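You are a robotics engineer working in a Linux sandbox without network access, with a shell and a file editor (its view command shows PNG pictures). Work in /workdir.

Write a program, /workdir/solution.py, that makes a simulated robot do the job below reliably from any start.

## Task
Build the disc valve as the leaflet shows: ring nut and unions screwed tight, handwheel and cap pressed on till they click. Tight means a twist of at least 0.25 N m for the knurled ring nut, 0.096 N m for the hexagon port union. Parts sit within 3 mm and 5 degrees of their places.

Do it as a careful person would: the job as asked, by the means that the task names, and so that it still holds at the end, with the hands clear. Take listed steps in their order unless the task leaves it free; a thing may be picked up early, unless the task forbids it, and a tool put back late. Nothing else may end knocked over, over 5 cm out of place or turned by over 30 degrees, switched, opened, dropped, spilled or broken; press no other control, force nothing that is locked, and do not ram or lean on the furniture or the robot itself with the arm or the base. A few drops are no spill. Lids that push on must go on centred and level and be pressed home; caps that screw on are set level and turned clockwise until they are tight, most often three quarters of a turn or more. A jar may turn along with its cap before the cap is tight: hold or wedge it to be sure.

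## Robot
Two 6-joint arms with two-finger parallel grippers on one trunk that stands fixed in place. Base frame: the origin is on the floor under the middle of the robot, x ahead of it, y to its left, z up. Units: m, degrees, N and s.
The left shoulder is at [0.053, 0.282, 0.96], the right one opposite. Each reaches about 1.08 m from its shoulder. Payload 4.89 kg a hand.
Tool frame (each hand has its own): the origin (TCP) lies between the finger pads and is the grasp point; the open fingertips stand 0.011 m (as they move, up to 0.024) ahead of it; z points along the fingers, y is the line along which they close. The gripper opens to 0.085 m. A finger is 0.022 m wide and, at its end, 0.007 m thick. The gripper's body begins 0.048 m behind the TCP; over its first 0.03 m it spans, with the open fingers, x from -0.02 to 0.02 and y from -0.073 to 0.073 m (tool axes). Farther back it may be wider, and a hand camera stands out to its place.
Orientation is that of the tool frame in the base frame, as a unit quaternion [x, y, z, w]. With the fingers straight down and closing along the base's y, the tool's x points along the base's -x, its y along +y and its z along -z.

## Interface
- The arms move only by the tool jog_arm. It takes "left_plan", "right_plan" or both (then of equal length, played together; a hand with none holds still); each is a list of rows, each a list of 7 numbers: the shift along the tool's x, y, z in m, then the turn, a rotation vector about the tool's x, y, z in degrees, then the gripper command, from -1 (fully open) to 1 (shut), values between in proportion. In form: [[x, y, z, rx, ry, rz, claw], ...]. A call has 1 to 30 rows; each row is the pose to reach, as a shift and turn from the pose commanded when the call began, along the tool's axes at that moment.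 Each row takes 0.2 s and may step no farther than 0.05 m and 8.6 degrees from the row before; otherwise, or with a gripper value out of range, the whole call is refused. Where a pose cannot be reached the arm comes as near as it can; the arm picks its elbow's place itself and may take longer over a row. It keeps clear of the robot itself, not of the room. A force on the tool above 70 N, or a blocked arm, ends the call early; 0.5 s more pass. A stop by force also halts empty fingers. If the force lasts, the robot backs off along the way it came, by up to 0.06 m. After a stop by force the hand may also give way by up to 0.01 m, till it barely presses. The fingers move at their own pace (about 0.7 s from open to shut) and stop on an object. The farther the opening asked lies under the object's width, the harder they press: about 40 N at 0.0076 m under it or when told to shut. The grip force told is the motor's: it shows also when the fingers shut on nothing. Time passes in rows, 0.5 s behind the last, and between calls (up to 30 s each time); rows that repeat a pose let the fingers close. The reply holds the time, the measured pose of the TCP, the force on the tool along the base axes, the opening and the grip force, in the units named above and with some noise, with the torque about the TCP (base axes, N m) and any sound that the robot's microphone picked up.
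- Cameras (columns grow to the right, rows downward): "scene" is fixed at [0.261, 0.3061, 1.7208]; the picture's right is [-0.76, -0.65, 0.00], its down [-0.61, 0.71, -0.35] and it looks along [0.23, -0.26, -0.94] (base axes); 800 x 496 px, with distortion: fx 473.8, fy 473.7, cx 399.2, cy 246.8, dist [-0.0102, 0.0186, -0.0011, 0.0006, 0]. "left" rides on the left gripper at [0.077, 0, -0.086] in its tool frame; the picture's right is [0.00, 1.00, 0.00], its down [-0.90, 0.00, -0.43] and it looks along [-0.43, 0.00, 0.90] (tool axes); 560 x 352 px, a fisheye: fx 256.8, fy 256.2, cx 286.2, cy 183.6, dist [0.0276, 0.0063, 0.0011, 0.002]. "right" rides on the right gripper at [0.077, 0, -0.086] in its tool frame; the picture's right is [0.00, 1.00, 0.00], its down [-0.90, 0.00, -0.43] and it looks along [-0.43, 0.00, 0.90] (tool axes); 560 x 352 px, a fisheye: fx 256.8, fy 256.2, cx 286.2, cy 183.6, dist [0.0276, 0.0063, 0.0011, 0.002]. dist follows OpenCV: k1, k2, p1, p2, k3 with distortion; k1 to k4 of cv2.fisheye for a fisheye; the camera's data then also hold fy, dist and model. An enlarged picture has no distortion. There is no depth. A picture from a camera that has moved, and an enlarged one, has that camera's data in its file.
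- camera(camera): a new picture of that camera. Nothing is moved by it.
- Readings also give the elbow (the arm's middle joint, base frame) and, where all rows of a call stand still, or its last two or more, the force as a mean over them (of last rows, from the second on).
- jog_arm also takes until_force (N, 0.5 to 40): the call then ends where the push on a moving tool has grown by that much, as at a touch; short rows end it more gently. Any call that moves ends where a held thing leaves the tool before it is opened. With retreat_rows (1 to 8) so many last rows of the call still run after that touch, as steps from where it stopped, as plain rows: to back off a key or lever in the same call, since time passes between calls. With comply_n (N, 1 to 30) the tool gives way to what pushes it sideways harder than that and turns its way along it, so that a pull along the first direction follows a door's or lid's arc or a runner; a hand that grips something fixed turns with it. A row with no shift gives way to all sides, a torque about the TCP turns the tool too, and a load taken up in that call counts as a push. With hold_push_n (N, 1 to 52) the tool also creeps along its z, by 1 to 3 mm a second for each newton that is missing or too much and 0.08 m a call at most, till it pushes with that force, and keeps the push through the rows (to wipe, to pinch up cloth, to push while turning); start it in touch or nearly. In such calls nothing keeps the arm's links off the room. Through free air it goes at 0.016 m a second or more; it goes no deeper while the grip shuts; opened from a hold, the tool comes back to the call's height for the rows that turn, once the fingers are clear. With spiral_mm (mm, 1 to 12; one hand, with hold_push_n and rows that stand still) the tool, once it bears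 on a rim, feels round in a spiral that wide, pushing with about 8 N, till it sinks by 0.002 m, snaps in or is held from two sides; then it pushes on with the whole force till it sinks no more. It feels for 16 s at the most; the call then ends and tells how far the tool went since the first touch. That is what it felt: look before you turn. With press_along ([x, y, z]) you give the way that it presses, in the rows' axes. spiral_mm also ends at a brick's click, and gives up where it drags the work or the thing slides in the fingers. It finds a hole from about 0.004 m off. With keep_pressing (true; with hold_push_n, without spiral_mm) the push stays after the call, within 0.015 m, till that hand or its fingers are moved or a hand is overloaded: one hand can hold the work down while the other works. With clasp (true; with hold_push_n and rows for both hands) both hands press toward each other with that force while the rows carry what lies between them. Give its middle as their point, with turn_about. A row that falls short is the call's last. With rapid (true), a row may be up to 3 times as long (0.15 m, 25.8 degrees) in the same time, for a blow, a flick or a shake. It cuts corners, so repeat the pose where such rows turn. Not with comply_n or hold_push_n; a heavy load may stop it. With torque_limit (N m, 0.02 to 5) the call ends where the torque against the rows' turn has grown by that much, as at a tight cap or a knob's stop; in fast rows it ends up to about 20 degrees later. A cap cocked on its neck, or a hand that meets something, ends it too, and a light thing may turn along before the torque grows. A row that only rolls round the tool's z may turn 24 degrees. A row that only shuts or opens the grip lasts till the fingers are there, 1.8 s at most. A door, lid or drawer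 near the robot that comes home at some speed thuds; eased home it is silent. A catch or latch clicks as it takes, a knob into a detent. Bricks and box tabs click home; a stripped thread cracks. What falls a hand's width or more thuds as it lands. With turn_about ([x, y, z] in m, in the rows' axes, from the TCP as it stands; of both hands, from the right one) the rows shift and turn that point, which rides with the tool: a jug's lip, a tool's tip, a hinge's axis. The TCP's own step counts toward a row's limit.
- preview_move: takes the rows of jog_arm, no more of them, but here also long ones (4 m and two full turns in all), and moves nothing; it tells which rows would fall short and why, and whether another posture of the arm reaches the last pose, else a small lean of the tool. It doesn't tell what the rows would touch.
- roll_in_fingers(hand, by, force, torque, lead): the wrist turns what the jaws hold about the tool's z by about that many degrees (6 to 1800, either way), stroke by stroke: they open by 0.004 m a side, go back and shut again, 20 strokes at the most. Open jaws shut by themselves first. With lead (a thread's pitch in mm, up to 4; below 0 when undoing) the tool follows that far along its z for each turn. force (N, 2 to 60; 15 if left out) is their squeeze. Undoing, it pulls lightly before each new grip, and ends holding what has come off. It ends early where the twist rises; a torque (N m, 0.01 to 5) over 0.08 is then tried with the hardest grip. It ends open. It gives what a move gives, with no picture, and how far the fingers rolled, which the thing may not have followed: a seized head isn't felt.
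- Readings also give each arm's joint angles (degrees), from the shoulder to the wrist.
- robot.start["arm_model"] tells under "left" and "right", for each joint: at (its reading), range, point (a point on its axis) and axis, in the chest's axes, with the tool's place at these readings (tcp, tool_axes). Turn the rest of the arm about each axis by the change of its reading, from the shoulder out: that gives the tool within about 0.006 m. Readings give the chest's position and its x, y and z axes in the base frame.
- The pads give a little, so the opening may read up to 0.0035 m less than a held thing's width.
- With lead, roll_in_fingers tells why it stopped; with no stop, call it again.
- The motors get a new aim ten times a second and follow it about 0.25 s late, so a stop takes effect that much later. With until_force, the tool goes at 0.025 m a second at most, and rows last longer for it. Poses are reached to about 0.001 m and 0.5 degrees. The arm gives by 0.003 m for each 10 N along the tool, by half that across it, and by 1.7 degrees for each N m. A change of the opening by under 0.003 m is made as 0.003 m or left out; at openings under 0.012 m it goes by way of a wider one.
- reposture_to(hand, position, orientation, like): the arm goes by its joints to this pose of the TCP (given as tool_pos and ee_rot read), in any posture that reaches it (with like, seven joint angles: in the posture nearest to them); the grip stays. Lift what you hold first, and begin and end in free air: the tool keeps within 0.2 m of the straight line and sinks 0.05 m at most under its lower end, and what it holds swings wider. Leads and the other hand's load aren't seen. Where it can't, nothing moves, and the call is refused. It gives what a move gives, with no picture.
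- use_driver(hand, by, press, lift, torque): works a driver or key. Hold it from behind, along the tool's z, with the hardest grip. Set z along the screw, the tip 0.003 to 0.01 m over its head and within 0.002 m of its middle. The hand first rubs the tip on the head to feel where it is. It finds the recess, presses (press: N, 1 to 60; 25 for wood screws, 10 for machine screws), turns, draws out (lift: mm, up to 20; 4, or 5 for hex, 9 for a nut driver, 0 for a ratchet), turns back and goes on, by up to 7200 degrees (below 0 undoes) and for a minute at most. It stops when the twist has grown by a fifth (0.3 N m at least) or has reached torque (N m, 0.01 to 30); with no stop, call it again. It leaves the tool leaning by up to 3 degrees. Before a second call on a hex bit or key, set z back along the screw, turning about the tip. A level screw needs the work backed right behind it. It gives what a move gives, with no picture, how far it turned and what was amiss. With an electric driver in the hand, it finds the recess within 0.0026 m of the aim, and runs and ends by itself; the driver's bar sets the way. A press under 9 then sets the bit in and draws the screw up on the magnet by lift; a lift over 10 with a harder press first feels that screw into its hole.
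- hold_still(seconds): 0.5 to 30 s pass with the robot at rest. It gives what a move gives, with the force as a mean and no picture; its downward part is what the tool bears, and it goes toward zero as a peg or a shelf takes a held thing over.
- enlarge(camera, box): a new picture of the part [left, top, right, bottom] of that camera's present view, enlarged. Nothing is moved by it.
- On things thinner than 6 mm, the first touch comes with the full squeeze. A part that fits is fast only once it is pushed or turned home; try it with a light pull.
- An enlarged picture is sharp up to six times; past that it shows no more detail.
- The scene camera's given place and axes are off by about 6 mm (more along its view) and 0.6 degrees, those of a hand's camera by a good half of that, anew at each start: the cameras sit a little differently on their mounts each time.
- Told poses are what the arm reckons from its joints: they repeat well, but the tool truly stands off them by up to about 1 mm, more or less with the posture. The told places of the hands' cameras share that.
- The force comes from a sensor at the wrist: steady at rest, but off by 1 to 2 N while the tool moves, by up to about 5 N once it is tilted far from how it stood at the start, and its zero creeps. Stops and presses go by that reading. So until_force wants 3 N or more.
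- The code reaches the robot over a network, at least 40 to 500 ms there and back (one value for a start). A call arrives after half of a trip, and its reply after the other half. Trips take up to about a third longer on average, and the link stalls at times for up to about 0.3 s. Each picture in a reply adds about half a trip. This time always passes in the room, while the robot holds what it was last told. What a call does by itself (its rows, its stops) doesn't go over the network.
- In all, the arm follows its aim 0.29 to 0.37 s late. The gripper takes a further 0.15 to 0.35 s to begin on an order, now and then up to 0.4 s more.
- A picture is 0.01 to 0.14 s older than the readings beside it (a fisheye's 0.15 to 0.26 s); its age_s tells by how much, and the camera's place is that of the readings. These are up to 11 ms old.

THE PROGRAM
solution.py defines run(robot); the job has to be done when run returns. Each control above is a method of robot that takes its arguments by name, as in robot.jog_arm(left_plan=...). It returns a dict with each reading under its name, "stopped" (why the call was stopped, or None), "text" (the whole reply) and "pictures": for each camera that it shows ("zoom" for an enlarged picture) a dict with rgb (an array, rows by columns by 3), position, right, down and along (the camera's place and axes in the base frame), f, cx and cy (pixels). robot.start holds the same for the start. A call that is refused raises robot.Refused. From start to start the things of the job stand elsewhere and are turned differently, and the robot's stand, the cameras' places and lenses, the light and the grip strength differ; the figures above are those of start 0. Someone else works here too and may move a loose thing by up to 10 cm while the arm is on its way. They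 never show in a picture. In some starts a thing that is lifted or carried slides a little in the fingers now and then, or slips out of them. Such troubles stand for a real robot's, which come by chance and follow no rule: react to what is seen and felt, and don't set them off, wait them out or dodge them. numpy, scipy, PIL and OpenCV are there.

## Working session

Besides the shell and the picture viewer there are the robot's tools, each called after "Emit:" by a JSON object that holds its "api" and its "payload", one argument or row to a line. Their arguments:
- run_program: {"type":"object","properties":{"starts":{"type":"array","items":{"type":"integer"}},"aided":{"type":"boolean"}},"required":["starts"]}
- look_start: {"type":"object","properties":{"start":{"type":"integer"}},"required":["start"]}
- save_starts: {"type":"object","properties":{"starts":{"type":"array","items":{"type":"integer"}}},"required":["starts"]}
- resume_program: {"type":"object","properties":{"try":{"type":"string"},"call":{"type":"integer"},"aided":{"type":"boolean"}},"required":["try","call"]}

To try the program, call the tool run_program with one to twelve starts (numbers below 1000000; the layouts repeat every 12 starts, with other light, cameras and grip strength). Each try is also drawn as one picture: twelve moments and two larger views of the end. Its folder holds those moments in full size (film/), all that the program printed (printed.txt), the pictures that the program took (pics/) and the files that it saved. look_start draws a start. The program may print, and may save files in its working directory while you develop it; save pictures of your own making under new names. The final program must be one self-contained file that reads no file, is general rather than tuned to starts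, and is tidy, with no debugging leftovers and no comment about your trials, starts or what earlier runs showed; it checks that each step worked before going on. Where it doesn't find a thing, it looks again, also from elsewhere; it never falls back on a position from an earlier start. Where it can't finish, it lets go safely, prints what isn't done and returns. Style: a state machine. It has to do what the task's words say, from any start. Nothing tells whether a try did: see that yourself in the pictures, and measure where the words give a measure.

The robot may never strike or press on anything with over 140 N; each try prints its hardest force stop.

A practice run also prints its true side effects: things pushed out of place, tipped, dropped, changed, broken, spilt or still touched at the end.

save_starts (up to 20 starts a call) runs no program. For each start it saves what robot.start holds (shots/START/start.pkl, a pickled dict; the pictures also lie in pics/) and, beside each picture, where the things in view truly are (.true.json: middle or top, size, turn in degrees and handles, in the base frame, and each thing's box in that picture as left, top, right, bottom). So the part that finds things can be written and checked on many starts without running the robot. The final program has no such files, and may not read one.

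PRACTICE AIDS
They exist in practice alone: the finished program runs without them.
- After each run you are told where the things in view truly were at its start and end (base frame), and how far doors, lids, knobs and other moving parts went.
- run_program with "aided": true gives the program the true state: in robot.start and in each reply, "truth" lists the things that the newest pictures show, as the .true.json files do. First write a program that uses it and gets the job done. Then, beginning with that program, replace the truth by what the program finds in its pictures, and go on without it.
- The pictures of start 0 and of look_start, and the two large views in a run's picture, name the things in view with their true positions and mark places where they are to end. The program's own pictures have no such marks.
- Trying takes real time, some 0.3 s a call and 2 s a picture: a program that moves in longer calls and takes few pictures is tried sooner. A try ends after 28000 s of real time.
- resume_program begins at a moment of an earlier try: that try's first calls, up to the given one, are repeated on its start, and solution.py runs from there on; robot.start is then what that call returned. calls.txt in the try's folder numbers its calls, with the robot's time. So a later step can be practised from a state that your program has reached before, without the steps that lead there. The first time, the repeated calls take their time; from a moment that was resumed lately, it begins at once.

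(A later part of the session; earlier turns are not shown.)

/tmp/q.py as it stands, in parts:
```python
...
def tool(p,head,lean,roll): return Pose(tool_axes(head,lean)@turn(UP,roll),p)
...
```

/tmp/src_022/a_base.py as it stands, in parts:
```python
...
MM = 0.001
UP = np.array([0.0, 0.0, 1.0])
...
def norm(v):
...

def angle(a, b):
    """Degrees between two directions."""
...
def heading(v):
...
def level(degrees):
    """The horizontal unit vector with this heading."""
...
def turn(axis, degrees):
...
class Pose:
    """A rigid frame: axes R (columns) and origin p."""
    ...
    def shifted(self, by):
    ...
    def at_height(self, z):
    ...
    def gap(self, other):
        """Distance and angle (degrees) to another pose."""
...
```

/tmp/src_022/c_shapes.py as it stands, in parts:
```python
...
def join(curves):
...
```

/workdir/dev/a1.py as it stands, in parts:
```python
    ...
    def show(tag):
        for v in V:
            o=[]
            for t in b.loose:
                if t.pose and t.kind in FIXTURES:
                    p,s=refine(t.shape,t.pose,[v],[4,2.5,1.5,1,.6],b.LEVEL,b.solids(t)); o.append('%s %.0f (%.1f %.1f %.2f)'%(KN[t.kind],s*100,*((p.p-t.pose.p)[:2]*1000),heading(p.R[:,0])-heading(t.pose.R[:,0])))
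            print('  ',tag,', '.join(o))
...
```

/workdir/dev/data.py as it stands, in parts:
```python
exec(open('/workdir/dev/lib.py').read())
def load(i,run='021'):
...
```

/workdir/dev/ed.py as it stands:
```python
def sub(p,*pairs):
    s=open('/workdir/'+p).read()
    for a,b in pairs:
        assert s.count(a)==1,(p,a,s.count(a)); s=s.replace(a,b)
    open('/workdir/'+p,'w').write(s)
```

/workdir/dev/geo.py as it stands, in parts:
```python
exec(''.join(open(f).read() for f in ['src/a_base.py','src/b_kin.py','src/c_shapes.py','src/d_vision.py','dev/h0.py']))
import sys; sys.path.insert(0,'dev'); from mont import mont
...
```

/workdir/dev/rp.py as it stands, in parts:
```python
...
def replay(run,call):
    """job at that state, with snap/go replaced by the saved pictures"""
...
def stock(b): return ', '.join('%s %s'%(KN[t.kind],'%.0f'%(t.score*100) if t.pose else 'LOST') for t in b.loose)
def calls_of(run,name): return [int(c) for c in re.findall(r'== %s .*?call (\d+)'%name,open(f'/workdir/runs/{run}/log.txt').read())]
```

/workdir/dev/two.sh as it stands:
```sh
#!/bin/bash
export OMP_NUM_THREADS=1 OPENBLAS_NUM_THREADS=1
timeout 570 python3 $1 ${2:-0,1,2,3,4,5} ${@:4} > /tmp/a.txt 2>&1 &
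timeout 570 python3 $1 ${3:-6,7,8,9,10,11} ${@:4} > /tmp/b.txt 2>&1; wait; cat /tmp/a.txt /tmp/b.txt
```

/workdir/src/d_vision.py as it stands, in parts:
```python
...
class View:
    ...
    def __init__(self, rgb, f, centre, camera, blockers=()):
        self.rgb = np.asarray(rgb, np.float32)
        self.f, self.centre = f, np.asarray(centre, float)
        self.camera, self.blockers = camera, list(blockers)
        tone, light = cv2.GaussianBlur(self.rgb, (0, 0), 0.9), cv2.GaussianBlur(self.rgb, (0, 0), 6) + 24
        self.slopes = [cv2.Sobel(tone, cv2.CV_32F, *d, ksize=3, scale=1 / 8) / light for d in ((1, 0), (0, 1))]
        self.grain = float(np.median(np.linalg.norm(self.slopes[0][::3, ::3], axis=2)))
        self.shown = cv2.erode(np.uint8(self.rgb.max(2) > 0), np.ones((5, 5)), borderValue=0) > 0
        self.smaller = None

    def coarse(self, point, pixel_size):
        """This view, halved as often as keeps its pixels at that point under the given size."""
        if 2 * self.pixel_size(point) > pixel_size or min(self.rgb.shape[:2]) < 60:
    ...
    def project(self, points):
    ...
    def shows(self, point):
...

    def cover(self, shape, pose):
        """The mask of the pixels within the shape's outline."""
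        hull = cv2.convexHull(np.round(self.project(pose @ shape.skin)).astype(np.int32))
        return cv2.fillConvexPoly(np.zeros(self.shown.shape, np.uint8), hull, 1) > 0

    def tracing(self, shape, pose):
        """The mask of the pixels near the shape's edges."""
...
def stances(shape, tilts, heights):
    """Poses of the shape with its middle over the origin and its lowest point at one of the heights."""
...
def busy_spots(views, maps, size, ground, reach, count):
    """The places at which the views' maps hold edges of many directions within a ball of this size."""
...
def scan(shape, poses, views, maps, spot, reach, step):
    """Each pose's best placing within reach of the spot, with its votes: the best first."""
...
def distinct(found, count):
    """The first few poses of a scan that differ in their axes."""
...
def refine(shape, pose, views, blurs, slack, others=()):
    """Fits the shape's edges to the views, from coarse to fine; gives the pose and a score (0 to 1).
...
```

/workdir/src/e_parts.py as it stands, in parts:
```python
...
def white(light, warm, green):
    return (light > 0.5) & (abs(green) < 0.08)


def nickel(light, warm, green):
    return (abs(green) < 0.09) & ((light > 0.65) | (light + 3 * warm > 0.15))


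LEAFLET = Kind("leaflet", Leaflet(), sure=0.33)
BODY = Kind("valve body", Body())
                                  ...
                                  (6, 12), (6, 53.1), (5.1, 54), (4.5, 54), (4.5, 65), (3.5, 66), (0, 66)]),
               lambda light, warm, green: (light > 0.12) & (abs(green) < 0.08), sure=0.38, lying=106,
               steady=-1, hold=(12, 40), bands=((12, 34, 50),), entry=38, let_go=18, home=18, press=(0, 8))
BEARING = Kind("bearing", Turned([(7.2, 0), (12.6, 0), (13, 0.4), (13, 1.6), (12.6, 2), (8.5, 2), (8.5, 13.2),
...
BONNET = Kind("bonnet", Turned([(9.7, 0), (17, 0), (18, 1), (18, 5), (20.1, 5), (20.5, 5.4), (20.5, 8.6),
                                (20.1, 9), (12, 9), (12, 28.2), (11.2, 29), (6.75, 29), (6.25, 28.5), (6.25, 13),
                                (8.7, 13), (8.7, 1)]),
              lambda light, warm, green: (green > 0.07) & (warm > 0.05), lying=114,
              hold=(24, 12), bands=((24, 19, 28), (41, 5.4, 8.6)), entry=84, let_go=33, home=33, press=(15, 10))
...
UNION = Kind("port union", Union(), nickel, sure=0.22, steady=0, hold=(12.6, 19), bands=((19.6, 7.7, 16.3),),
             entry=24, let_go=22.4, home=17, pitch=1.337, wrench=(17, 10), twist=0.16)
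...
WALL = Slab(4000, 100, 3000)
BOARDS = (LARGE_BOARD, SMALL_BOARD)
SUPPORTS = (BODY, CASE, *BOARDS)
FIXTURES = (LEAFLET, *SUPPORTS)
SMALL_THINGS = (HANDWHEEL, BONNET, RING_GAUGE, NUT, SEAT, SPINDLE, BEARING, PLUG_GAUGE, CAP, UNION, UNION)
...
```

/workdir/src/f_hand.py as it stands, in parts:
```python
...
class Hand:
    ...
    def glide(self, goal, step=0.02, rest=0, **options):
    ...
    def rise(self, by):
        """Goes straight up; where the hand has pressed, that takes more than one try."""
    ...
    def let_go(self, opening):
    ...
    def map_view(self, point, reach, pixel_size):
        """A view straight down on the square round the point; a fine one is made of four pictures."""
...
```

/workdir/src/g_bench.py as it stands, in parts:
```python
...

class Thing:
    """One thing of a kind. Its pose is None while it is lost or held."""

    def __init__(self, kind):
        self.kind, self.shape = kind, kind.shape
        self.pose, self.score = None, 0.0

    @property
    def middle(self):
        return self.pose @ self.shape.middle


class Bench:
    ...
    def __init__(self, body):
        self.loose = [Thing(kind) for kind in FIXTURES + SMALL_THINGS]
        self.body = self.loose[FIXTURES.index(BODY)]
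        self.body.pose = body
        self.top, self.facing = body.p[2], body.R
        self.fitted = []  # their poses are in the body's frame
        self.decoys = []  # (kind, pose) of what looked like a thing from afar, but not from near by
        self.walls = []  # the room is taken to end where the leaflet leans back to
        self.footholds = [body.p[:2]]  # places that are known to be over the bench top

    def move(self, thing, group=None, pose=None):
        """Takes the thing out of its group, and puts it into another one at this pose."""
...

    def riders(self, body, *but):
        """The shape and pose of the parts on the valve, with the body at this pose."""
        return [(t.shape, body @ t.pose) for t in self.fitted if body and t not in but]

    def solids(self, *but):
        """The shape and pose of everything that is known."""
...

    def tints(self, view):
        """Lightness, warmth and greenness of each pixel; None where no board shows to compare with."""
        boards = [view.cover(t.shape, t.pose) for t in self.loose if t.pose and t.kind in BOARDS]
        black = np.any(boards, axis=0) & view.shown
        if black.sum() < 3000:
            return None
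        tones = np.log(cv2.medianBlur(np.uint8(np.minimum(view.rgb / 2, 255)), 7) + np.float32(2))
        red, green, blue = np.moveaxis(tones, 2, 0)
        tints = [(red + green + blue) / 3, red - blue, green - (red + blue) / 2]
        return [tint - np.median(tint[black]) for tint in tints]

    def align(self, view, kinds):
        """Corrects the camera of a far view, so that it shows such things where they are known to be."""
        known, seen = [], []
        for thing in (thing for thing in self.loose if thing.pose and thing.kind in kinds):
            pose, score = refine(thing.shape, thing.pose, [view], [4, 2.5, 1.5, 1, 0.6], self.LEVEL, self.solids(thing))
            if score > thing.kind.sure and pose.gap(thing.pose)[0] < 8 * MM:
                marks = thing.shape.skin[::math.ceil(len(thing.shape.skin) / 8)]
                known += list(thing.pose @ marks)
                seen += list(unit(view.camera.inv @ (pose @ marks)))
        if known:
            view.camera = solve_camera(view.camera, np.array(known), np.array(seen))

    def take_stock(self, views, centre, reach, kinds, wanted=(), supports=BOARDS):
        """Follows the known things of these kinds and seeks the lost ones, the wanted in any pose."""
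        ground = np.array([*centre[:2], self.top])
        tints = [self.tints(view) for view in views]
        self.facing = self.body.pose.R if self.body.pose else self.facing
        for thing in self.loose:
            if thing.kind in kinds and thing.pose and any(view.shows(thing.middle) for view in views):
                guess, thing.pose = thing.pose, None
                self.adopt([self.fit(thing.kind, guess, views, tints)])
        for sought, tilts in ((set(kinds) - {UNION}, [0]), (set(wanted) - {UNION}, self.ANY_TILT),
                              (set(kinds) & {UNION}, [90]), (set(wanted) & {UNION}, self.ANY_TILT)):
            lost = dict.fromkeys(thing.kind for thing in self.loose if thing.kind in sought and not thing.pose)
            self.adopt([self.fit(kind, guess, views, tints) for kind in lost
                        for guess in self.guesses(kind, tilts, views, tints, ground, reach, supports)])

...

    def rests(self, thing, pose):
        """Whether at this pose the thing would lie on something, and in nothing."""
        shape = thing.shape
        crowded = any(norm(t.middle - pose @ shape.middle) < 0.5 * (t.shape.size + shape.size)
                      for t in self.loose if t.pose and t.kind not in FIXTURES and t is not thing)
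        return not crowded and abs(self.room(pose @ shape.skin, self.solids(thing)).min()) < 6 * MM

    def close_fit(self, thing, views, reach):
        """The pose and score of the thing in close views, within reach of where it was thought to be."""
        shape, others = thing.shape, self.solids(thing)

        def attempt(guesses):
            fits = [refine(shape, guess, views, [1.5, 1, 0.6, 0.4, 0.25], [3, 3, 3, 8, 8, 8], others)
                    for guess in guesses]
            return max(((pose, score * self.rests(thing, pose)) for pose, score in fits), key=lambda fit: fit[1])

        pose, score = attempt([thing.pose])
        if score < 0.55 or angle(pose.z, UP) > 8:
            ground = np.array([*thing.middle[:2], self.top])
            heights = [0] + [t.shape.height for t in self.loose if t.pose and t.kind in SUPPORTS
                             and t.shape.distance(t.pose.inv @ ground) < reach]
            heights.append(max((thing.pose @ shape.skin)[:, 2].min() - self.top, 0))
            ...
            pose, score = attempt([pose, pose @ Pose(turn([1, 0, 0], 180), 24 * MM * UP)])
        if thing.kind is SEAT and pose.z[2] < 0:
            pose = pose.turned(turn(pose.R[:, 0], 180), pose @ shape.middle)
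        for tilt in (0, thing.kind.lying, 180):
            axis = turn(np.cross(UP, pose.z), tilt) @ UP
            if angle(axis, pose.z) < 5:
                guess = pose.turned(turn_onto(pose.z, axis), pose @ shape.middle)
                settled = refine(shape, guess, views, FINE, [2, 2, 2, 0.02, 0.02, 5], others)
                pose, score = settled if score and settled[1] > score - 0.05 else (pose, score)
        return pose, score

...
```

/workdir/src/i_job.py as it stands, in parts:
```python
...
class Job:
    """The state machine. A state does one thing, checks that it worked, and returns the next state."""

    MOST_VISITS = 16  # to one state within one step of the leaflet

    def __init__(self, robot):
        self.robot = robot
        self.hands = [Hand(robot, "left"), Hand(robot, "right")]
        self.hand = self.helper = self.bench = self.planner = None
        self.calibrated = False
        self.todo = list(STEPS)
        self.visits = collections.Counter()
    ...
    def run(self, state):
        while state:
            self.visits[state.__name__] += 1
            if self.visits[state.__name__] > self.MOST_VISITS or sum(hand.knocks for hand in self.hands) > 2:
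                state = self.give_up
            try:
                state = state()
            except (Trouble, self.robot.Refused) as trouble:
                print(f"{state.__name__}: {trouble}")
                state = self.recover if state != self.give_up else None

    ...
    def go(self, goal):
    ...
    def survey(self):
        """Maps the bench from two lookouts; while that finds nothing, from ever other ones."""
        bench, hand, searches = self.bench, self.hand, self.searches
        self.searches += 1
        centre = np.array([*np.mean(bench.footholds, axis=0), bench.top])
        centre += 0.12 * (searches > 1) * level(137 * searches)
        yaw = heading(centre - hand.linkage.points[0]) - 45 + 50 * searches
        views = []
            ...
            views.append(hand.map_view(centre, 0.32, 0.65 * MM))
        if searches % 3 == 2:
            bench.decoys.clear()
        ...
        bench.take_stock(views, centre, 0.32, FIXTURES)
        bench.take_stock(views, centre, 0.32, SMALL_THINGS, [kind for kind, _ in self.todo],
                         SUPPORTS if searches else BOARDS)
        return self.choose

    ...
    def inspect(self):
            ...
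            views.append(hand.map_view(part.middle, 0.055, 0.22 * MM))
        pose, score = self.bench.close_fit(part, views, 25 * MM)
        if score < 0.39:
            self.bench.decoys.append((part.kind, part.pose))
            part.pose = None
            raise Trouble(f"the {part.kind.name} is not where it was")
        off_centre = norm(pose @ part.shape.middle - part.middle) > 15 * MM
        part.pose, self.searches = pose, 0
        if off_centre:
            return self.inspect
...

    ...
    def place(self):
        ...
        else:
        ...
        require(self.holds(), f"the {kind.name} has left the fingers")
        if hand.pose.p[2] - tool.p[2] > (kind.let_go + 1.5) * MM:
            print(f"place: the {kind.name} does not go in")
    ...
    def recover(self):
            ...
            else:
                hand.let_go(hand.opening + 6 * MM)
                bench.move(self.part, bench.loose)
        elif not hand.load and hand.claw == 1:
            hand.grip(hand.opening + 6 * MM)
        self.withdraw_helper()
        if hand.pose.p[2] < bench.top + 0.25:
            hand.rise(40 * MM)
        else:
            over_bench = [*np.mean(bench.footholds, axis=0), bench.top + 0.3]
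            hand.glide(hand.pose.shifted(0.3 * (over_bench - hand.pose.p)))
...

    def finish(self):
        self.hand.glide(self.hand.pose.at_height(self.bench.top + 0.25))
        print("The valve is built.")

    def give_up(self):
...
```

View /tmp/m.jpg

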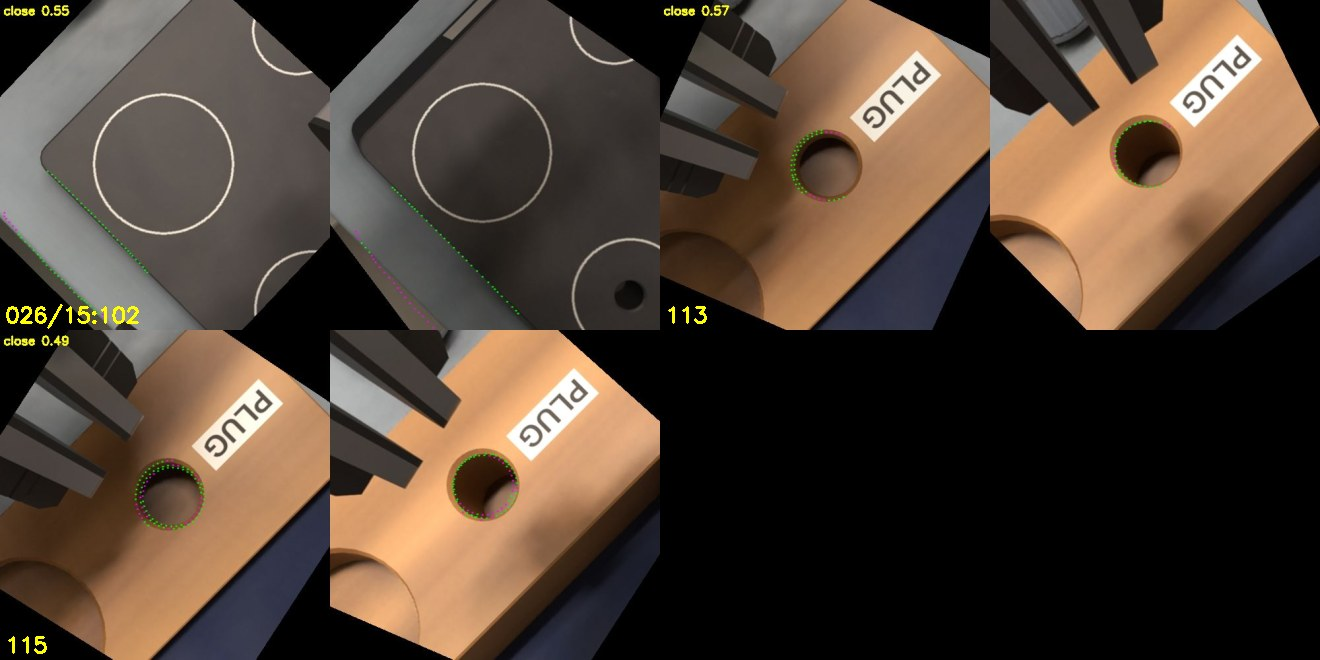

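```bash
cd /workdir; cp -r src /tmp/src_026; cat > /tmp/e4.py <<'E'
import sys; sys.path.insert(0,'/workdir/dev')
from ed import sub
sub('src/d_vision.py',
('''        self.smaller = None

    def coarse''','''        self.smaller = None
        self.black, self.masks = None, {}  # the tints of the kit boards here, and which pixels pass which test

    def coarse'''),
('''    def cover(self, shape, pose):
        """The mask of the pixels within the shape's outline."""
        hull = cv2.convexHull(np.round(self.project(pose @ shape.skin)).astype(np.int32))
        return cv2.fillConvexPoly(np.zeros(self.shown.shape, np.uint8), hull, 1) > 0
''','''    def outline(self, shape, pose):
        return cv2.convexHull(np.round(self.project(pose @ shape.skin)).astype(np.int32))

    def cover(self, shape, pose):
        """The mask of the pixels within the shape's outline."""
        return cv2.fillConvexPoly(np.zeros(self.shown.shape, np.uint8), self.outline(shape, pose), 1) > 0

    @functools.cached_property
    def tints(self):
        """Lightness, warmth and greenness of each pixel."""
        tones = np.log(cv2.medianBlur(np.uint8(np.minimum(self.rgb / 2, 255)), 7) + np.float32(2))
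        red, green, blue = np.moveaxis(tones, 2, 0)
        return np.dstack([(red + green + blue) / 3, red - blue, green - (red + blue) / 2])

    def tinted(self, test):
        """The mask of the pixels whose tints, compared with the kit boards', pass the test."""
        if test and self.black is not None and test not in self.masks:
            self.masks[test] = test(*np.moveaxis(self.tints - self.black, 2, 0)) & self.shown
        return self.masks.get(test, self.shown)
'''))
sub('src/e_parts.py',
('''    return (light > 0.5) & (abs(green) < 0.08)''','''    return (light > 0.5) & (warm < 0.3) & (abs(green) < 0.08)'''),
('''    return (abs(green) < 0.09) & ((light > 0.65) | (light + 3 * warm > 0.15))''','''    return (abs(green) < 0.09) & (warm < 0.45) & ((light > 0.65) | (light + 3 * warm > 0.15))'''),
('''(light > 0.12) & (abs(green) < 0.08), sure=0.38, lying=106,
               steady=-1,''','''(light > 0.12) & (warm < 0.3) & (abs(green) < 0.08), sure=0.38,
               lying=106, steady=-1,'''))
s=open('src/g_bench.py').read()
a=s.index('    def tints(self, view):'); b=s.index('    def align(')
s=s[:a]+s[b:]
a=s.index('    def take_stock('); b=s.index('    def rests(')
s=s[:a]+'''    def take_stock(self, views, centre, reach, kinds, wanted=()):
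        """Follows the known things of these kinds and seeks the lost ones, the wanted in any pose.

        A thing that shows neither at its place nor as far round it as it may be moved is taken to be hidden.
        """
        for view in views:
            boards = np.any([view.cover(t.shape, t.pose) for t in self.loose if t.pose and t.kind in BOARDS], axis=0)
            if view.black is None and (boards & view.shown).sum() > 3000:
                view.black = self.black = np.median(view.tints[boards & view.shown], axis=0)
        self.facing = self.body.pose.R if self.body.pose else self.facing
        things = [thing for thing in self.loose if thing.kind in kinds]
        for thing in things:
            if thing.pose and any(view.shows(thing.middle) for view in views):
                former, thing.seen_at, thing.pose = thing.pose, thing.middle, None
                self.adopt([thing], [self.fit(thing.kind, former, views)])
                self.seek([thing], views, thing.seen_at, 0.11, wanted)
                if not thing.pose and thing is not self.body:
                    thing.pose, thing.score = former, 0.0
        self.seek(things, views, centre, reach, wanted)

    def seek(self, things, views, centre, reach, wanted):
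        """Seeks the lost ones of these things: the unions last, as any small clutter looks like them."""
        for unions, any_pose in itertools.product((False, True), repeat=2):
            lost = [thing for thing in things if not thing.pose and (thing.kind is UNION) == unions
                    and (thing.kind in wanted or not any_pose)]
            tilts = self.ANY_TILT if any_pose else [UNION.lying * unions]
            self.adopt(lost, [self.fit(kind, guess, views) for kind in dict.fromkeys(thing.kind for thing in lost)
                              for guess in self.guesses(kind, tilts, views, centre, reach, BOARDS)])

    def suspect(self, thing, views, centre, reach):
        """Gives a lost thing its likeliest pose on anything, however poor the fit: it is worth a closer look."""
        guesses = self.guesses(thing.kind, self.ANY_TILT, views, centre, reach, SUPPORTS)
        self.adopt([thing], [self.fit(thing.kind, guess, views) for guess in guesses], 0.4)

    def guesses(self, kind, tilts, views, centre, reach, supports):
        """Poses at which the views show edges like those of this kind that nothing known explains."""
        shape, large, ground = kind.shape, kind in FIXTURES, np.array([*centre[:2], self.top])
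        step = 3 * MM if large else 1.3 * MM
        below = [thing for thing in self.loose if thing.pose and thing.kind in supports and not large]
        known = self.solids(*below) + [(shape, pose) for other, pose in self.decoys if other is kind]
        coarse, maps = [view.coarse(ground, 1.1 * step) for view in views], []
        for view, small in zip(views, coarse):
            gate = cv2.dilate(np.uint8(view.tinted(kind.tint)), np.ones((11, 11)))
            gate = cv2.resize(gate, small.shown.shape[::-1], interpolation=cv2.INTER_NEAREST) > 0
            for other, pose in known:
                gate &= ~small.cover(other, pose) & ~small.tracing(other, pose)
            maps.append(small.edge_maps * gate)
        poses = stances(shape, tilts, np.arange(0, max((t.shape.height for t in below), default=0) + MM, 8 * MM))
        if max(tilts) > 0:
            unexplained = [layers * ~np.any([view.tracing(t.shape, t.pose) for t in below], axis=0)
                           for view, layers in zip(coarse, maps)]
            return [pose for spot in busy_spots(coarse, unexplained, min(shape.size, 25 * MM), ground, reach, 4)
                    for pose in distinct(scan(shape, poses, coarse, maps, spot, shape.size, step), 6)]
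        count = 1 if large else math.ceil(reach / 0.06)
        middles = ((np.arange(count) + 0.5) * 2 / count - 1) * reach
        found = [pair for x, y in itertools.product(middles, middles)
                 for pair in scan(shape, poses, coarse, maps, ground + [x, y, 0], reach / count, step)[:3]]
        return [pose for _, pose in sorted(found, key=lambda pair: -pair[0])[:10]]

    def fit(self, kind, guess, views):
        """The guess refined, and a score for how well edges and tint agree with the kind."""
        if kind is BODY and angle(guess.R[:, 0], self.facing[:, 0]) > 90:
            guess = guess @ Pose(turn(UP, 180))
        slack, others = [3, 3, 6, 6, 6, 10], self.solids() + self.riders(kind is BODY and guess)
        if kind in FIXTURES:
            guess, slack = Pose(turn(UP, heading(guess.R[:, 0])), guess.p).at_height(self.top), self.LEVEL
        pose, score = refine(kind.shape, guess, views, [2.5, 1.5, 1, 0.6], slack, others)
        return score * likeness(kind, pose, views), kind, pose

    def adopt(self, things, fits, strictness=1.0):
        """Gives the lost things fits that rest on something: the best first, and those near where they were."""
        def merit(pair):
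            thing, (score, _, pose) = pair
            return score - (0 if thing.seen_at is None else 0.5 * norm(pose.p - thing.seen_at))

        for thing, (score, kind, pose) in sorted(itertools.product(things, fits), key=merit, reverse=True):
            if (kind is thing.kind and not thing.pose and score > strictness * kind.sure
                    and (kind in FIXTURES or self.rests(thing, pose))):
                thing.pose, thing.score = pose, score
                if kind in SUPPORTS:
                    self.footholds += list((pose @ kind.shape.skin)[::8, :2])
                elif kind is LEAFLET:
                    self.walls = self.walls or [(WALL, pose @ Pose(None, [0, 0.21, -1]))]
                elif score > 0.4 and kind is not UNION:
                    self.footholds.append(thing.middle[:2])

'''+s[b:]
open('src/g_bench.py','w').write(s)
sub('src/g_bench.py',
('''class Thing:
''','''def likeness(kind, pose, views):
    """How far (0 to 1) enough of such a thing at this pose shows in its tint, in the best of the views."""
    if not kind.tint:
        return 1.0
    shares = [(view.tinted(kind.tint) & view.cover(kind.shape, pose)).sum()
              / (cv2.contourArea(view.outline(kind.shape, pose)) + 1) for view in views]
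    return min(1.0, max(shares) / 0.4)


class Thing:
'''),
('''        self.pose, self.score = None, 0.0

    @property''','''        self.pose, self.score = None, 0.0
        self.seen_at = None  # where it was before it was lost

    @property'''),
('''        self.fitted = []  # their''','''        self.black = None  # the tints of the kit boards
        self.fitted = []  # their'''),
('''        shape, others = thing.shape, self.solids(thing)

        def attempt(guesses):''','''        shape, others = thing.shape, self.solids(thing)
        for view in views:  # the hand's shadow falls into close views, so any lightness passes there
            view.black = None if self.black is None else self.black * [0, 1, 1]

        def attempt(guesses):'''),
('''            return max(((pose, score * self.rests(thing, pose)) for pose, score in fits), key=lambda fit: fit[1])
''','''            return max(((pose, score * likeness(thing.kind, pose, views) * self.rests(thing, pose))
                        for pose, score in fits), key=lambda fit: fit[1])
'''),
('''                pose, score = settled if score and settled[1] > score - 0.05 else (pose, score)''','''                pose = settled[0] if settled[1] > score - 0.05 else pose'''),
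('''    def riders(self''','''    def dismiss(self, thing):
        """Notes that what is at the thing's place is something else."""
        self.decoys.append((thing.kind, thing.pose))
        thing.seen_at = thing.middle if thing.seen_at is None else thing.seen_at
        thing.pose = None

    def riders(self'''))
sub('src/i_job.py',
('''        bench.take_stock(views, centre, 0.32, SMALL_THINGS, [kind for kind, _ in self.todo],
                         SUPPORTS if searches else BOARDS)
''','''        bench.take_stock(views, centre, 0.32, SMALL_THINGS, [kind for kind, _ in self.todo])
        needed = [thing for thing in bench.loose if thing.kind is self.kind]
        if not (hand.load or self.part in bench.fitted or any(thing.pose for thing in needed)):
            bench.suspect(self.part or needed[0], views, centre, 0.32)
'''),
('''        if searches % 3 == 2:''','''        if searches % 4 == 3:'''),
('''        pose, score = self.bench.close_fit(part, views, 25 * MM)
        if score < 0.39:
            self.bench.decoys.append((part.kind, part.pose))
            part.pose = None
            raise''','''        pose, score = self.bench.close_fit(part, views, 30 * MM)
        if score < 0.38:
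            self.bench.dismiss(part)
            raise'''),
('''        part.pose, self.searches = pose, 0
''','''        part.pose, part.seen_at, self.searches = pose, pose.p, 0
'''),
('''        if hand.pose.p[2] - tool.p[2] > (kind.let_go + 1.5) * MM:''','''        if hand.pose.p[2] - tool.p[2] > (kind.let_go + (4 if kind is BONNET else 1.5)) * MM:'''),
('''                hand.let_go(hand.opening + 6 * MM)
                bench.move(self.part, bench.loose)
''','''                self.part.seen_at = hand.pose.p.clip(max=[9, 9, bench.top])
                hand.let_go(hand.opening + 6 * MM)
                bench.move(self.part, bench.loose)
'''),
('''        if hand.pose.p[2] < bench.top + 0.25:
            hand.rise(40 * MM)
        else:
            over_bench = [*np.mean(bench.footholds, axis=0), bench.top + 0.3]''','''        if hand.pose.p[2] < bench.top + 0.14:
            hand.rise(40 * MM)
        else:
            over_bench = [*np.mean(bench.footholds, axis=0), bench.top + 0.3]'''),
('MOST_VISITS = 16','MOST_VISITS = 20'))
sub('src/i_job.py',("self.part.seen_at = hand.pose.p.clip(max=[9, 9, bench.top])","self.part.seen_at = hand.pose.at_height(bench.top).p"))
E
python3 /tmp/e4.py; sed -n '/def close_fit/,/def follow_neighbours/p' src/g_bench.py
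```

```text
    def close_fit(self, thing, views, reach):
        """The pose and score of the thing in close views, within reach of where it was thought to be."""
        shape, others = thing.shape, self.solids(thing)
        for view in views:  # the hand's shadow falls into close views, so any lightness passes there
            view.black = None if self.black is None else self.black * [0, 1, 1]

        def attempt(guesses):
            fits = [refine(shape, guess, views, [1.5, 1, 0.6, 0.4, 0.25], [3, 3, 3, 8, 8, 8], others)
                    for guess in guesses]
            return max(((pose, score * likeness(thing.kind, pose, views) * self.rests(thing, pose))
                        for pose, score in fits), key=lambda fit: fit[1])

        pose, score = attempt([thing.pose])
        if score < 0.55 or angle(pose.z, UP) > 8:
            ground = np.array([*thing.middle[:2], self.top])
            heights = [0] + [t.shape.height for t in self.loose if t.pose and t.kind in SUPPORTS
                             and t.shape.distance(t.pose.inv @ ground) < reach]
            heights.append(max((thing.pose @ shape.skin)[:, 2].min() - self.top, 0))
            poses = stances(shape, self.ANY_TILT, np.unique(np.round(np.array(heights) / (4 * MM))) * 4 * MM)
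            coarse = [view.coarse(ground, 1 * MM) for view in views]
            found = scan(shape, poses, coarse, [view.edge_maps for view in coarse], ground, reach, 1 * MM)
            pose, score = attempt([pose] + distinct([pair for pair in found[:150] if self.rests(thing, pair[1])], 10))
        if thing.kind is UNION:
            pose, score = attempt([pose, pose @ Pose(turn([1, 0, 0], 180), 24 * MM * UP)])
        if thing.kind is SEAT and pose.z[2] < 0:
            pose = pose.turned(turn(pose.R[:, 0], 180), pose @ shape.middle)
        for tilt in (0, thing.kind.lying, 180):
            axis = turn(np.cross(UP, pose.z), tilt) @ UP
            if angle(axis, pose.z) < 5:
                guess = pose.turned(turn_onto(pose.z, axis), pose @ shape.middle)
                settled = refine(shape, guess, views, FINE, [2, 2, 2, 0.02, 0.02, 5], others)
                pose = settled[0] if settled[1] > score - 0.05 else pose
        return pose, score

    def follow_neighbours(self, thing, views):
```

```bash
cd /workdir; python3 - <<'E'
import sys; sys.path.insert(0,'/workdir/dev')
from ed import sub
sub('src/i_job.py',("state = self.recover if state != self.give_up else None","state = None if state in (self.finish, self.give_up) else self.recover"),
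('''        self.hand.glide(self.hand.pose.at_height(self.bench.top + 0.25))
        print("The valve is built.")''','''        print("The valve is built.")
        self.hand.glide(self.hand.pose.at_height(self.bench.top + 0.25))'''))
E
echo "Thing.seen_at=None; Bench.black=None" >> dev/rp.py
cat > /tmp/r3.py <<'E'
exec(open('/workdir/dev/rp.py').read())
for a in sys.argv[1].split(','):
    run='026_start'+a; L=open(f'/workdir/runs/{run}/log.txt').read()
    for c in calls_of(run,'survey'):
        m=re.search(r'call %d .*\n(.*)'%c,L).group(1)
        if 'TROUBLE' in m: continue
        job=replay(run,c); b=job.bench; old={t:t.middle for t in b.loose if t.pose}; t0=time.time(); job.survey()
        print(a,c,KN[job.kind],stock(b)[40:],'%.0fs'%(time.time()-t0),[(KN[t.kind],np.round(t.middle*1000),round(angle(t.pose.z,UP))) for t in b.loose if t.pose and t.kind not in FIXTURES and job.searches+(c>30)>1 and (t not in old or norm(old[t]-t.middle)>.008)],flush=True)
E
dev/two.sh /tmp/r3.py 15,12,32 17,25,29,30,35
```

```text
15 17 seat all 55, wheel 55, bonnet 63, ring 49, nut 85, seat 60, spindle 53, bearing 54, plug 45, cap 63, union 43, union 23 10s []
15 59 spindle all 56, wheel 55, bonnet 63, ring 42, nut 83, bearing 54, plug 45, cap 57, union 41, union 35, spindle 42 26s [('spindle', array([491., -33., 773.]), 62)]
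15 69 spindle all 47, wheel 59, bonnet 64, ring 48, nut 86, bearing 54, plug 43, cap 64, union 44, union 32, spindle 43 14s [('spindle', array([491., -33., 773.]), 62)]
15 79 spindle all 46, wheel 57, bonnet 68, ring 48, nut 79, bearing 56, plug 0, cap 58, union 35, union 27, spindle 25 29s [('spindle', array([450., -23., 785.]), 76)]
15 89 spindle all 60, wheel 46, bonnet 51, ring 43, nut 80, bearing 60, plug 41, cap 0, union 33, union 48, spindle 40 20s [('plug', array([546., 229., 779.]), 1), ('spindle', array([491., -33., 774.]), 62)]
15 377 union all 57, wheel 57, ring 41, plug 36, cap 50, union 31 8s [('ring', array([619., 308., 752.]), 2), ('cap', array([694., 290., 759.]), 62), ('union', array([341.,  72., 749.]), 88)]
15 524 wheel all 57, wheel 75, ring 41, plug 41, cap 50 7s [('wheel', array([597., -59., 764.]), 1), ('cap', array([697., 290., 754.]), 62)]
15 570 cap all 55, ring 42, plug 42, cap 0 5s []
15 602 cap all 54, ring 43, plug 34, cap 0 5s []
12 17 seat all 49, wheel 66, bonnet 54, ring 49, nut 73, seat 64, spindle 47, bearing 62, plug 39, cap 62, union 38, union 37 10s []
32 17 seat all 52, wheel 60, bonnet 65, ring 45, nut 85, seat 65, spindle 48, bearing 64, plug 42, cap 53, union 35, union 30 9s []
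17 17 seat all 56, wheel 68, bonnet 58, ring 54, nut 80, seat 64, spindle 55, bearing 63, plug 48, cap 70, union 39, union 32 17s []
17 329 union all 58, wheel 69, ring 52, plug 48, cap 68, union 45 4s [('union', array([410., 317., 748.]), 90)]
25 17 seat all 69, wheel 60, bonnet 49, ring 44, nut 86, seat 67, spindle 55, bearing 65, plug 44, cap 63, union 46, union 32 16s []
25 90 bonnet all 70, wheel 61, bonnet 48, ring 0, nut 79, plug 37, cap 63, union 44, union 31 3s []
29 17 seat all 49, wheel 63, bonnet 46, ring LOST, nut 67, seat 59, spindle 51, bearing 63, plug 45, cap 71, union 44, union LOST 18s []
29 312 union all 56, wheel 67, ring 55, plug 42, cap 65, union 39 5s [('ring', array([549., 379., 752.]), 2), ('union', array([438., 268., 748.]), 89)]
30 17 seat all 51, wheel 63, bonnet 55, ring 53, nut 84, seat 58, spindle 53, bearing 54, plug 37, cap 57, union 35, union 27 11s []
30 219 union all 53, wheel 63, ring 48, plug 36, cap 57, union 34, union 40 2s []
30 348 union all 53, wheel 63, ring 46, plug 45, cap 55, union 31 4s [('union', array([478., 214., 748.]), 92)]
35 17 seat all 51, wheel 63, bonnet 53, ring 48, nut 82, seat 57, spindle 52, bearing 56, plug 45, cap 62, union 51, union 47 11s []
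```

```bash
cd /workdir; for s in 29 15; do grep -m2 -A1 "stock" runs/026_start$s/log.txt | tail -2; done; python3 dev/mont.py 700 1500 026/29:7 026/15:7
```

```text
  56.6     stock eaflet 56, e body 70, e case 61,  board 67,  board 50, dwheel 65, bonnet 46,  gauge LOST, ng nut 60, seat 59, pindle 51, earing 63,  gauge 45, cap 67,  union 45,  union 24
  56.6     f007
  56.8     stock eaflet 60, e body 74, e case 87,  board 73,  board 55, dwheel 56, bonnet 61,  gauge 48, ng nut 86, seat 58, pindle 55, earing 55,  gauge 46, cap 62,  union 42,  union 37
  56.8     f007
```

View /tmp/m.jpg

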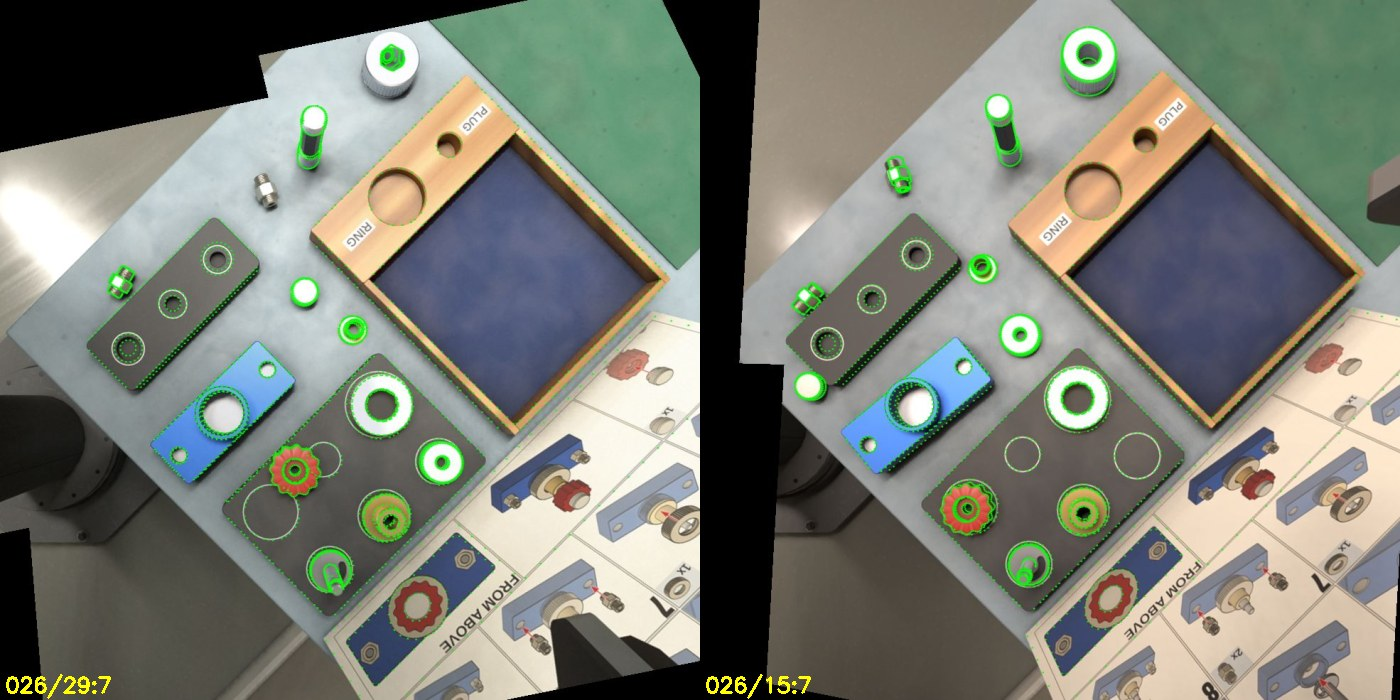

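```bash
cd /workdir; head -14 runs/026_start29/log.txt | cut -c1-200; cat > /tmp/r4.py <<'E'
exec(open('/workdir/dev/rp.py').read())
for a in sys.argv[1].split(','):
    run='026_start'+a; job=replay(run,calls_of(run,'survey')[0]); b=job.bench
    centre=np.array([*np.mean(b.footholds,axis=0),b.top]); V=[]
    for k in range(2): job.go(0); V.append(job.hand.map_view(centre,.32,.00065))
    def show(tag):
        for v in V:
            o=[]
            for t in b.loose:
                if t.pose and t.kind in FIXTURES:
                    p,s=refine(t.shape,t.pose,[v],[4,2.5,1.5,1,.6],b.LEVEL,b.solids(t)); o.append('%s %.0f (%.1f %.1f %.2f)'%(KN[t.kind],s*100,*((p.p-t.pose.p)[:2]*1000),heading(p.R[:,0])-heading(t.pose.R[:,0])))
            print('  ',tag,', '.join(o))
    print(a); show('pre'); c0=[v.camera for v in V]
    b.align(V[0],[BODY]); b.take_stock(V[:1],centre,.32,SUPPORTS); show('mid'); b.align(V[1],SUPPORTS)
    print('   cam',[np.round(np.array(a.gap(v.camera))*[1000,1],2) for a,v in zip(c0,V)])
    show('post'); b.take_stock(V,centre,.32,FIXTURES); print(stock(b)[:60]); 
    for t in b.loose[:5]: print('    ',KN[t.kind],t.pose.p*1000,heading(t.pose.R[:,0]))
E
dev/two.sh /tmp/r4.py 29 17
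```

```text
   0.0 == find_body seat call 0 real 0 rss 119
   9.7     stock eaflet 76, e body 65, e case 86,  board 66,  board 69, dwheel LOST, bonnet LOST,  gauge LOST, ng nut LOST, seat LOST, pindle LOST, earing LOST,  gauge LOST, cap LOST,  union LOST,  un
   9.7     f001
   9.7 == make_room seat call 6 real 32 rss 166
  23.1 == calibrate seat call 7 real 40 rss 166
  26.6     calibrate 0.74 [ 1.1 -2.9  3.3] f002
  29.8     calibrate 0.76 [ 2.4 -4.4  4.6] f003
  33.5     calibrate 0.79 [-0.7 -0.6  2.6] f004
  38.9     calibrate 0.73 [-2.6  1.3  2.8] f005
  46.9     calibrate 0.75 [-3.4 -5.5  3. ] f006
  46.9     mount [ 79.8  -0.8 -92.3] [400.2  69.2 739.6] rms 0.14
  46.9 == survey seat call 17 real 82 rss 167
  56.6     stock eaflet 56, e body 70, e case 61,  board 67,  board 50, dwheel 65, bonnet 46,  gauge LOST, ng nut 60, seat 59, pindle 51, earing 63,  gauge 45, cap 67,  union 45,  union 24
  56.6     f007
29
   pre leaflet 56 (-1.2 -4.4 -0.31), body 73 (-1.0 0.9 0.03), case 47 (-2.5 -0.5 -0.21), big 50 (-0.9 -2.4 -0.08), small 50 (-3.6 0.8 -0.19)
   pre leaflet 62 (-3.7 -8.0 -0.14), body 73 (-0.8 0.1 -0.05), case 44 (-3.3 -3.4 -0.44), big 60 (-3.2 -5.9 -0.23), small 56 (-4.6 -1.6 -0.25)
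   mid leaflet 56 (-0.1 -5.5 -0.36), body 74 (0.0 0.0 0.01), case 59 (0.0 0.0 -0.00), big 74 (-0.0 -0.0 -0.00), small 55 (-0.0 -0.0 -0.00)
   mid leaflet 62 (-3.7 -8.0 -0.14), body 72 (-0.8 0.1 -0.08), case 84 (-5.5 -4.1 -0.06), big 67 (-0.8 0.2 0.09), small 52 (-0.6 0.3 -0.01)
   cam [array([0.13, 0.13]), array([8.45, 0.74])]
   post leaflet 56 (-0.1 -5.5 -0.36), body 74 (0.0 0.0 0.01), case 59 (0.0 0.0 -0.00), big 74 (-0.0 -0.0 -0.00), small 55 (-0.0 -0.0 -0.00)
   post leaflet 47 (-3.5 -7.9 1.13), body 66 (0.1 -0.1 -0.04), case 43 (-3.0 -3.3 -0.09), big 71 (1.4 -0.0 -0.12), small 54 (-0.2 1.2 0.10)
leaflet 55, body 66, case 60, big 66, small 49, wheel LOST, 
     leaflet [640.7801   9.2854 739.7002] -135.44474823585597
     body [400.2258  69.1996 739.6639] 44.06894704314597
     case [633.5151 206.7739 739.6399] -134.9815910606414
     big [516.214    4.1679 739.6505] -135.13456675625233
     small [354.9449 165.9565 739.6342] 45.01922042013845
17
   pre leaflet 69 (-0.8 -0.5 -0.19), body 72 (0.2 0.6 0.05), case 89 (-0.7 -0.9 -0.07), big 71 (-0.3 -0.1 -0.39), small 68 (-0.7 0.1 -0.13)
   pre leaflet 68 (-1.6 -3.6 -0.09), body 73 (0.3 -0.9 -0.09), case 90 (-0.8 -2.5 -0.15), big 76 (-0.4 -2.1 -0.31), small 53 (-0.6 -1.5 -0.18)
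   mid leaflet 69 (-1.0 -1.2 -0.21), body 75 (-0.0 -0.0 0.01), case 91 (0.0 0.0 0.00), big 73 (-0.0 0.0 0.00), small 65 (-0.0 -0.0 -0.00)
   mid leaflet 68 (-1.6 -3.6 -0.09), body 73 (0.3 -0.9 -0.09), case 90 (0.3 -0.5 -0.05), big 73 (0.5 -1.0 0.08), small 51 (0.6 -0.5 0.03)
   cam [array([0.06, 0.07]), array([0.41, 0.11])]
   post leaflet 69 (-1.0 -1.2 -0.21), body 75 (-0.0 -0.0 0.01), case 91 (0.0 0.0 0.00), big 73 (-0.0 0.0 0.00), small 65 (-0.0 -0.0 -0.00)
   post leaflet 68 (-2.1 -2.7 -0.13), body 72 (-0.1 -0.2 -0.10), case 89 (-0.2 0.1 -0.06), big 71 (0.0 -0.1 0.08), small 51 (0.2 0.2 0.05)
leaflet 67, body 74, case 90, big 72, small 56, wheel LOST, 
     leaflet [640.0434   9.8649 739.5147] -135.0772324493179
     body [400.8539  68.7712 739.4839] 44.00609420334784
     case [634.0068 206.2182 739.3573] -135.02317319454582
     big [516.6103   3.911  739.4642] -135.05108383407315
     small [355.8774 164.9762 739.454 ] 44.88111290390837
```

```bash
cd /workdir; python3 - <<'E'
import sys; sys.path.insert(0,'/workdir/dev')
from ed import sub
sub('src/g_bench.py',('''                self.adopt([thing], [self.fit(thing.kind, former, views)])
''','''                fits = [self.fit(thing.kind, former, views)]
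                if fits[0][0] < thing.score - 0.1:
                    fits += [self.fit(thing.kind, former.shifted(5 * MM * level(60 * k)), views) for k in range(6)]
                self.adopt([thing], fits)
'''),
('''0.5 * norm(pose.p - thing.seen_at))''','''0.5 * norm(pose @ thing.shape.middle - thing.seen_at))'''))
sub('src/i_job.py',('''        part.pose, part.seen_at, self.searches = pose, pose.p, 0
''','''        part.pose, part.seen_at, self.searches = pose, pose @ part.shape.middle, 0
'''))
E
cat > /tmp/r5.py <<'E'
exec(open('/workdir/dev/rp.py').read())
for run in sys.argv[1].split(','):
    run=run.replace('/','_start'); job=replay(run,calls_of(run,'survey')[0]); b=job.bench; b.walls=[]; t0=time.time(); job.survey()
    print(run,stock(b),'%.0fs'%(time.time()-t0),[np.round(t.middle[:2]*1000) for t in b.loose if t.pose and t.kind is UNION],flush=True)
E
dev/two.sh /tmp/r5.py 026/29,026/15,026/12,026/32,023/1,023/2,023/4,024/18,024/22,024/23 026/17,026/25,026/30,026/35,023/7,023/8,023/9,024/26,024/12
```

```text
026_start29 leaflet 68, body 73, case 87, big 71, small 52, wheel 69, bonnet 55, ring 56, nut 81, seat 61, spindle 58, bearing 65, plug 48, cap 70, union 52, union 41 14s [array([308., 186.]), array([437., 269.])]
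026_start15 leaflet 61, body 74, case 89, big 73, small 55, wheel 55, bonnet 60, ring 49, nut 85, seat 60, spindle 56, bearing 53, plug 45, cap 64, union 43, union 23 14s [array([367.,  96.]), array([303., 157.])]
026_start12 leaflet 69, body 70, case 81, big 63, small 49, wheel 66, bonnet 54, ring 49, nut 73, seat 64, spindle 47, bearing 62, plug 39, cap 62, union 38, union 37 13s [array([314.,  55.]), array([432., 140.])]
026_start32 leaflet 62, body 75, case 89, big 73, small 52, wheel 60, bonnet 65, ring 45, nut 84, seat 68, spindle 57, bearing 65, plug 42, cap 53, union 35, union 27 13s [array([ 642., -228.]), array([ 610., -288.])]
Traceback (most recent call last):
  File "/tmp/r5.py", line 3, in <module>
    run=run.replace('/','_start'); job=replay(run,calls_of(run,'survey')[0]); b=job.bench; b.walls=[]; t0=time.time(); job.survey()
                                                                                                                       ~~~~~~~~~~^^
  File "<string>", line 1837, in survey
  File "<string>", line 1438, in lookout
  File "<string>", line 1401, in is_free
  File "<string>", line 1390, in reaches
AttributeError: 'Planner' object has no attribute 'caution'
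026_start17 leaflet 67, body 74, case 90, big 72, small 56, wheel 68, bonnet 58, ring 54, nut 80, seat 64, spindle 55, bearing 63, plug 48, cap 70, union 39, union 32 24s [array([311., 185.]), array([439., 271.])]
026_start25 leaflet 64, body 74, case 89, big 68, small 69, wheel 60, bonnet 49, ring 44, nut 86, seat 67, spindle 55, bearing 65, plug 44, cap 63, union 46, union 32 22s [array([367.,   5.]), array([595.,  73.])]
026_start30 leaflet 67, body 71, case 86, big 72, small 51, wheel 63, bonnet 55, ring 53, nut 84, seat 58, spindle 54, bearing 54, plug 39, cap 57, union 36, union 31 12s [array([462., 184.]), array([473., 234.])]
026_start35 leaflet 64, body 71, case 84, big 68, small 51, wheel 63, bonnet 53, ring 48, nut 82, seat 57, spindle 52, bearing 56, plug 45, cap 62, union 51, union 47 10s [array([370., 102.]), array([402., 159.])]
Traceback (most recent call last):
  File "/tmp/r5.py", line 3, in <module>
    run=run.replace('/','_start'); job=replay(run,calls_of(run,'survey')[0]); b=job.bench; b.walls=[]; t0=time.time(); job.survey()
                                                                                                                       ~~~~~~~~~~^^
  File "<string>", line 1837, in survey
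  File "<string>", line 1438, in lookout
  File "<string>", line 1401, in is_free
  File "<string>", line 1390, in reaches
AttributeError: 'Planner' object has no attribute 'caution'
```

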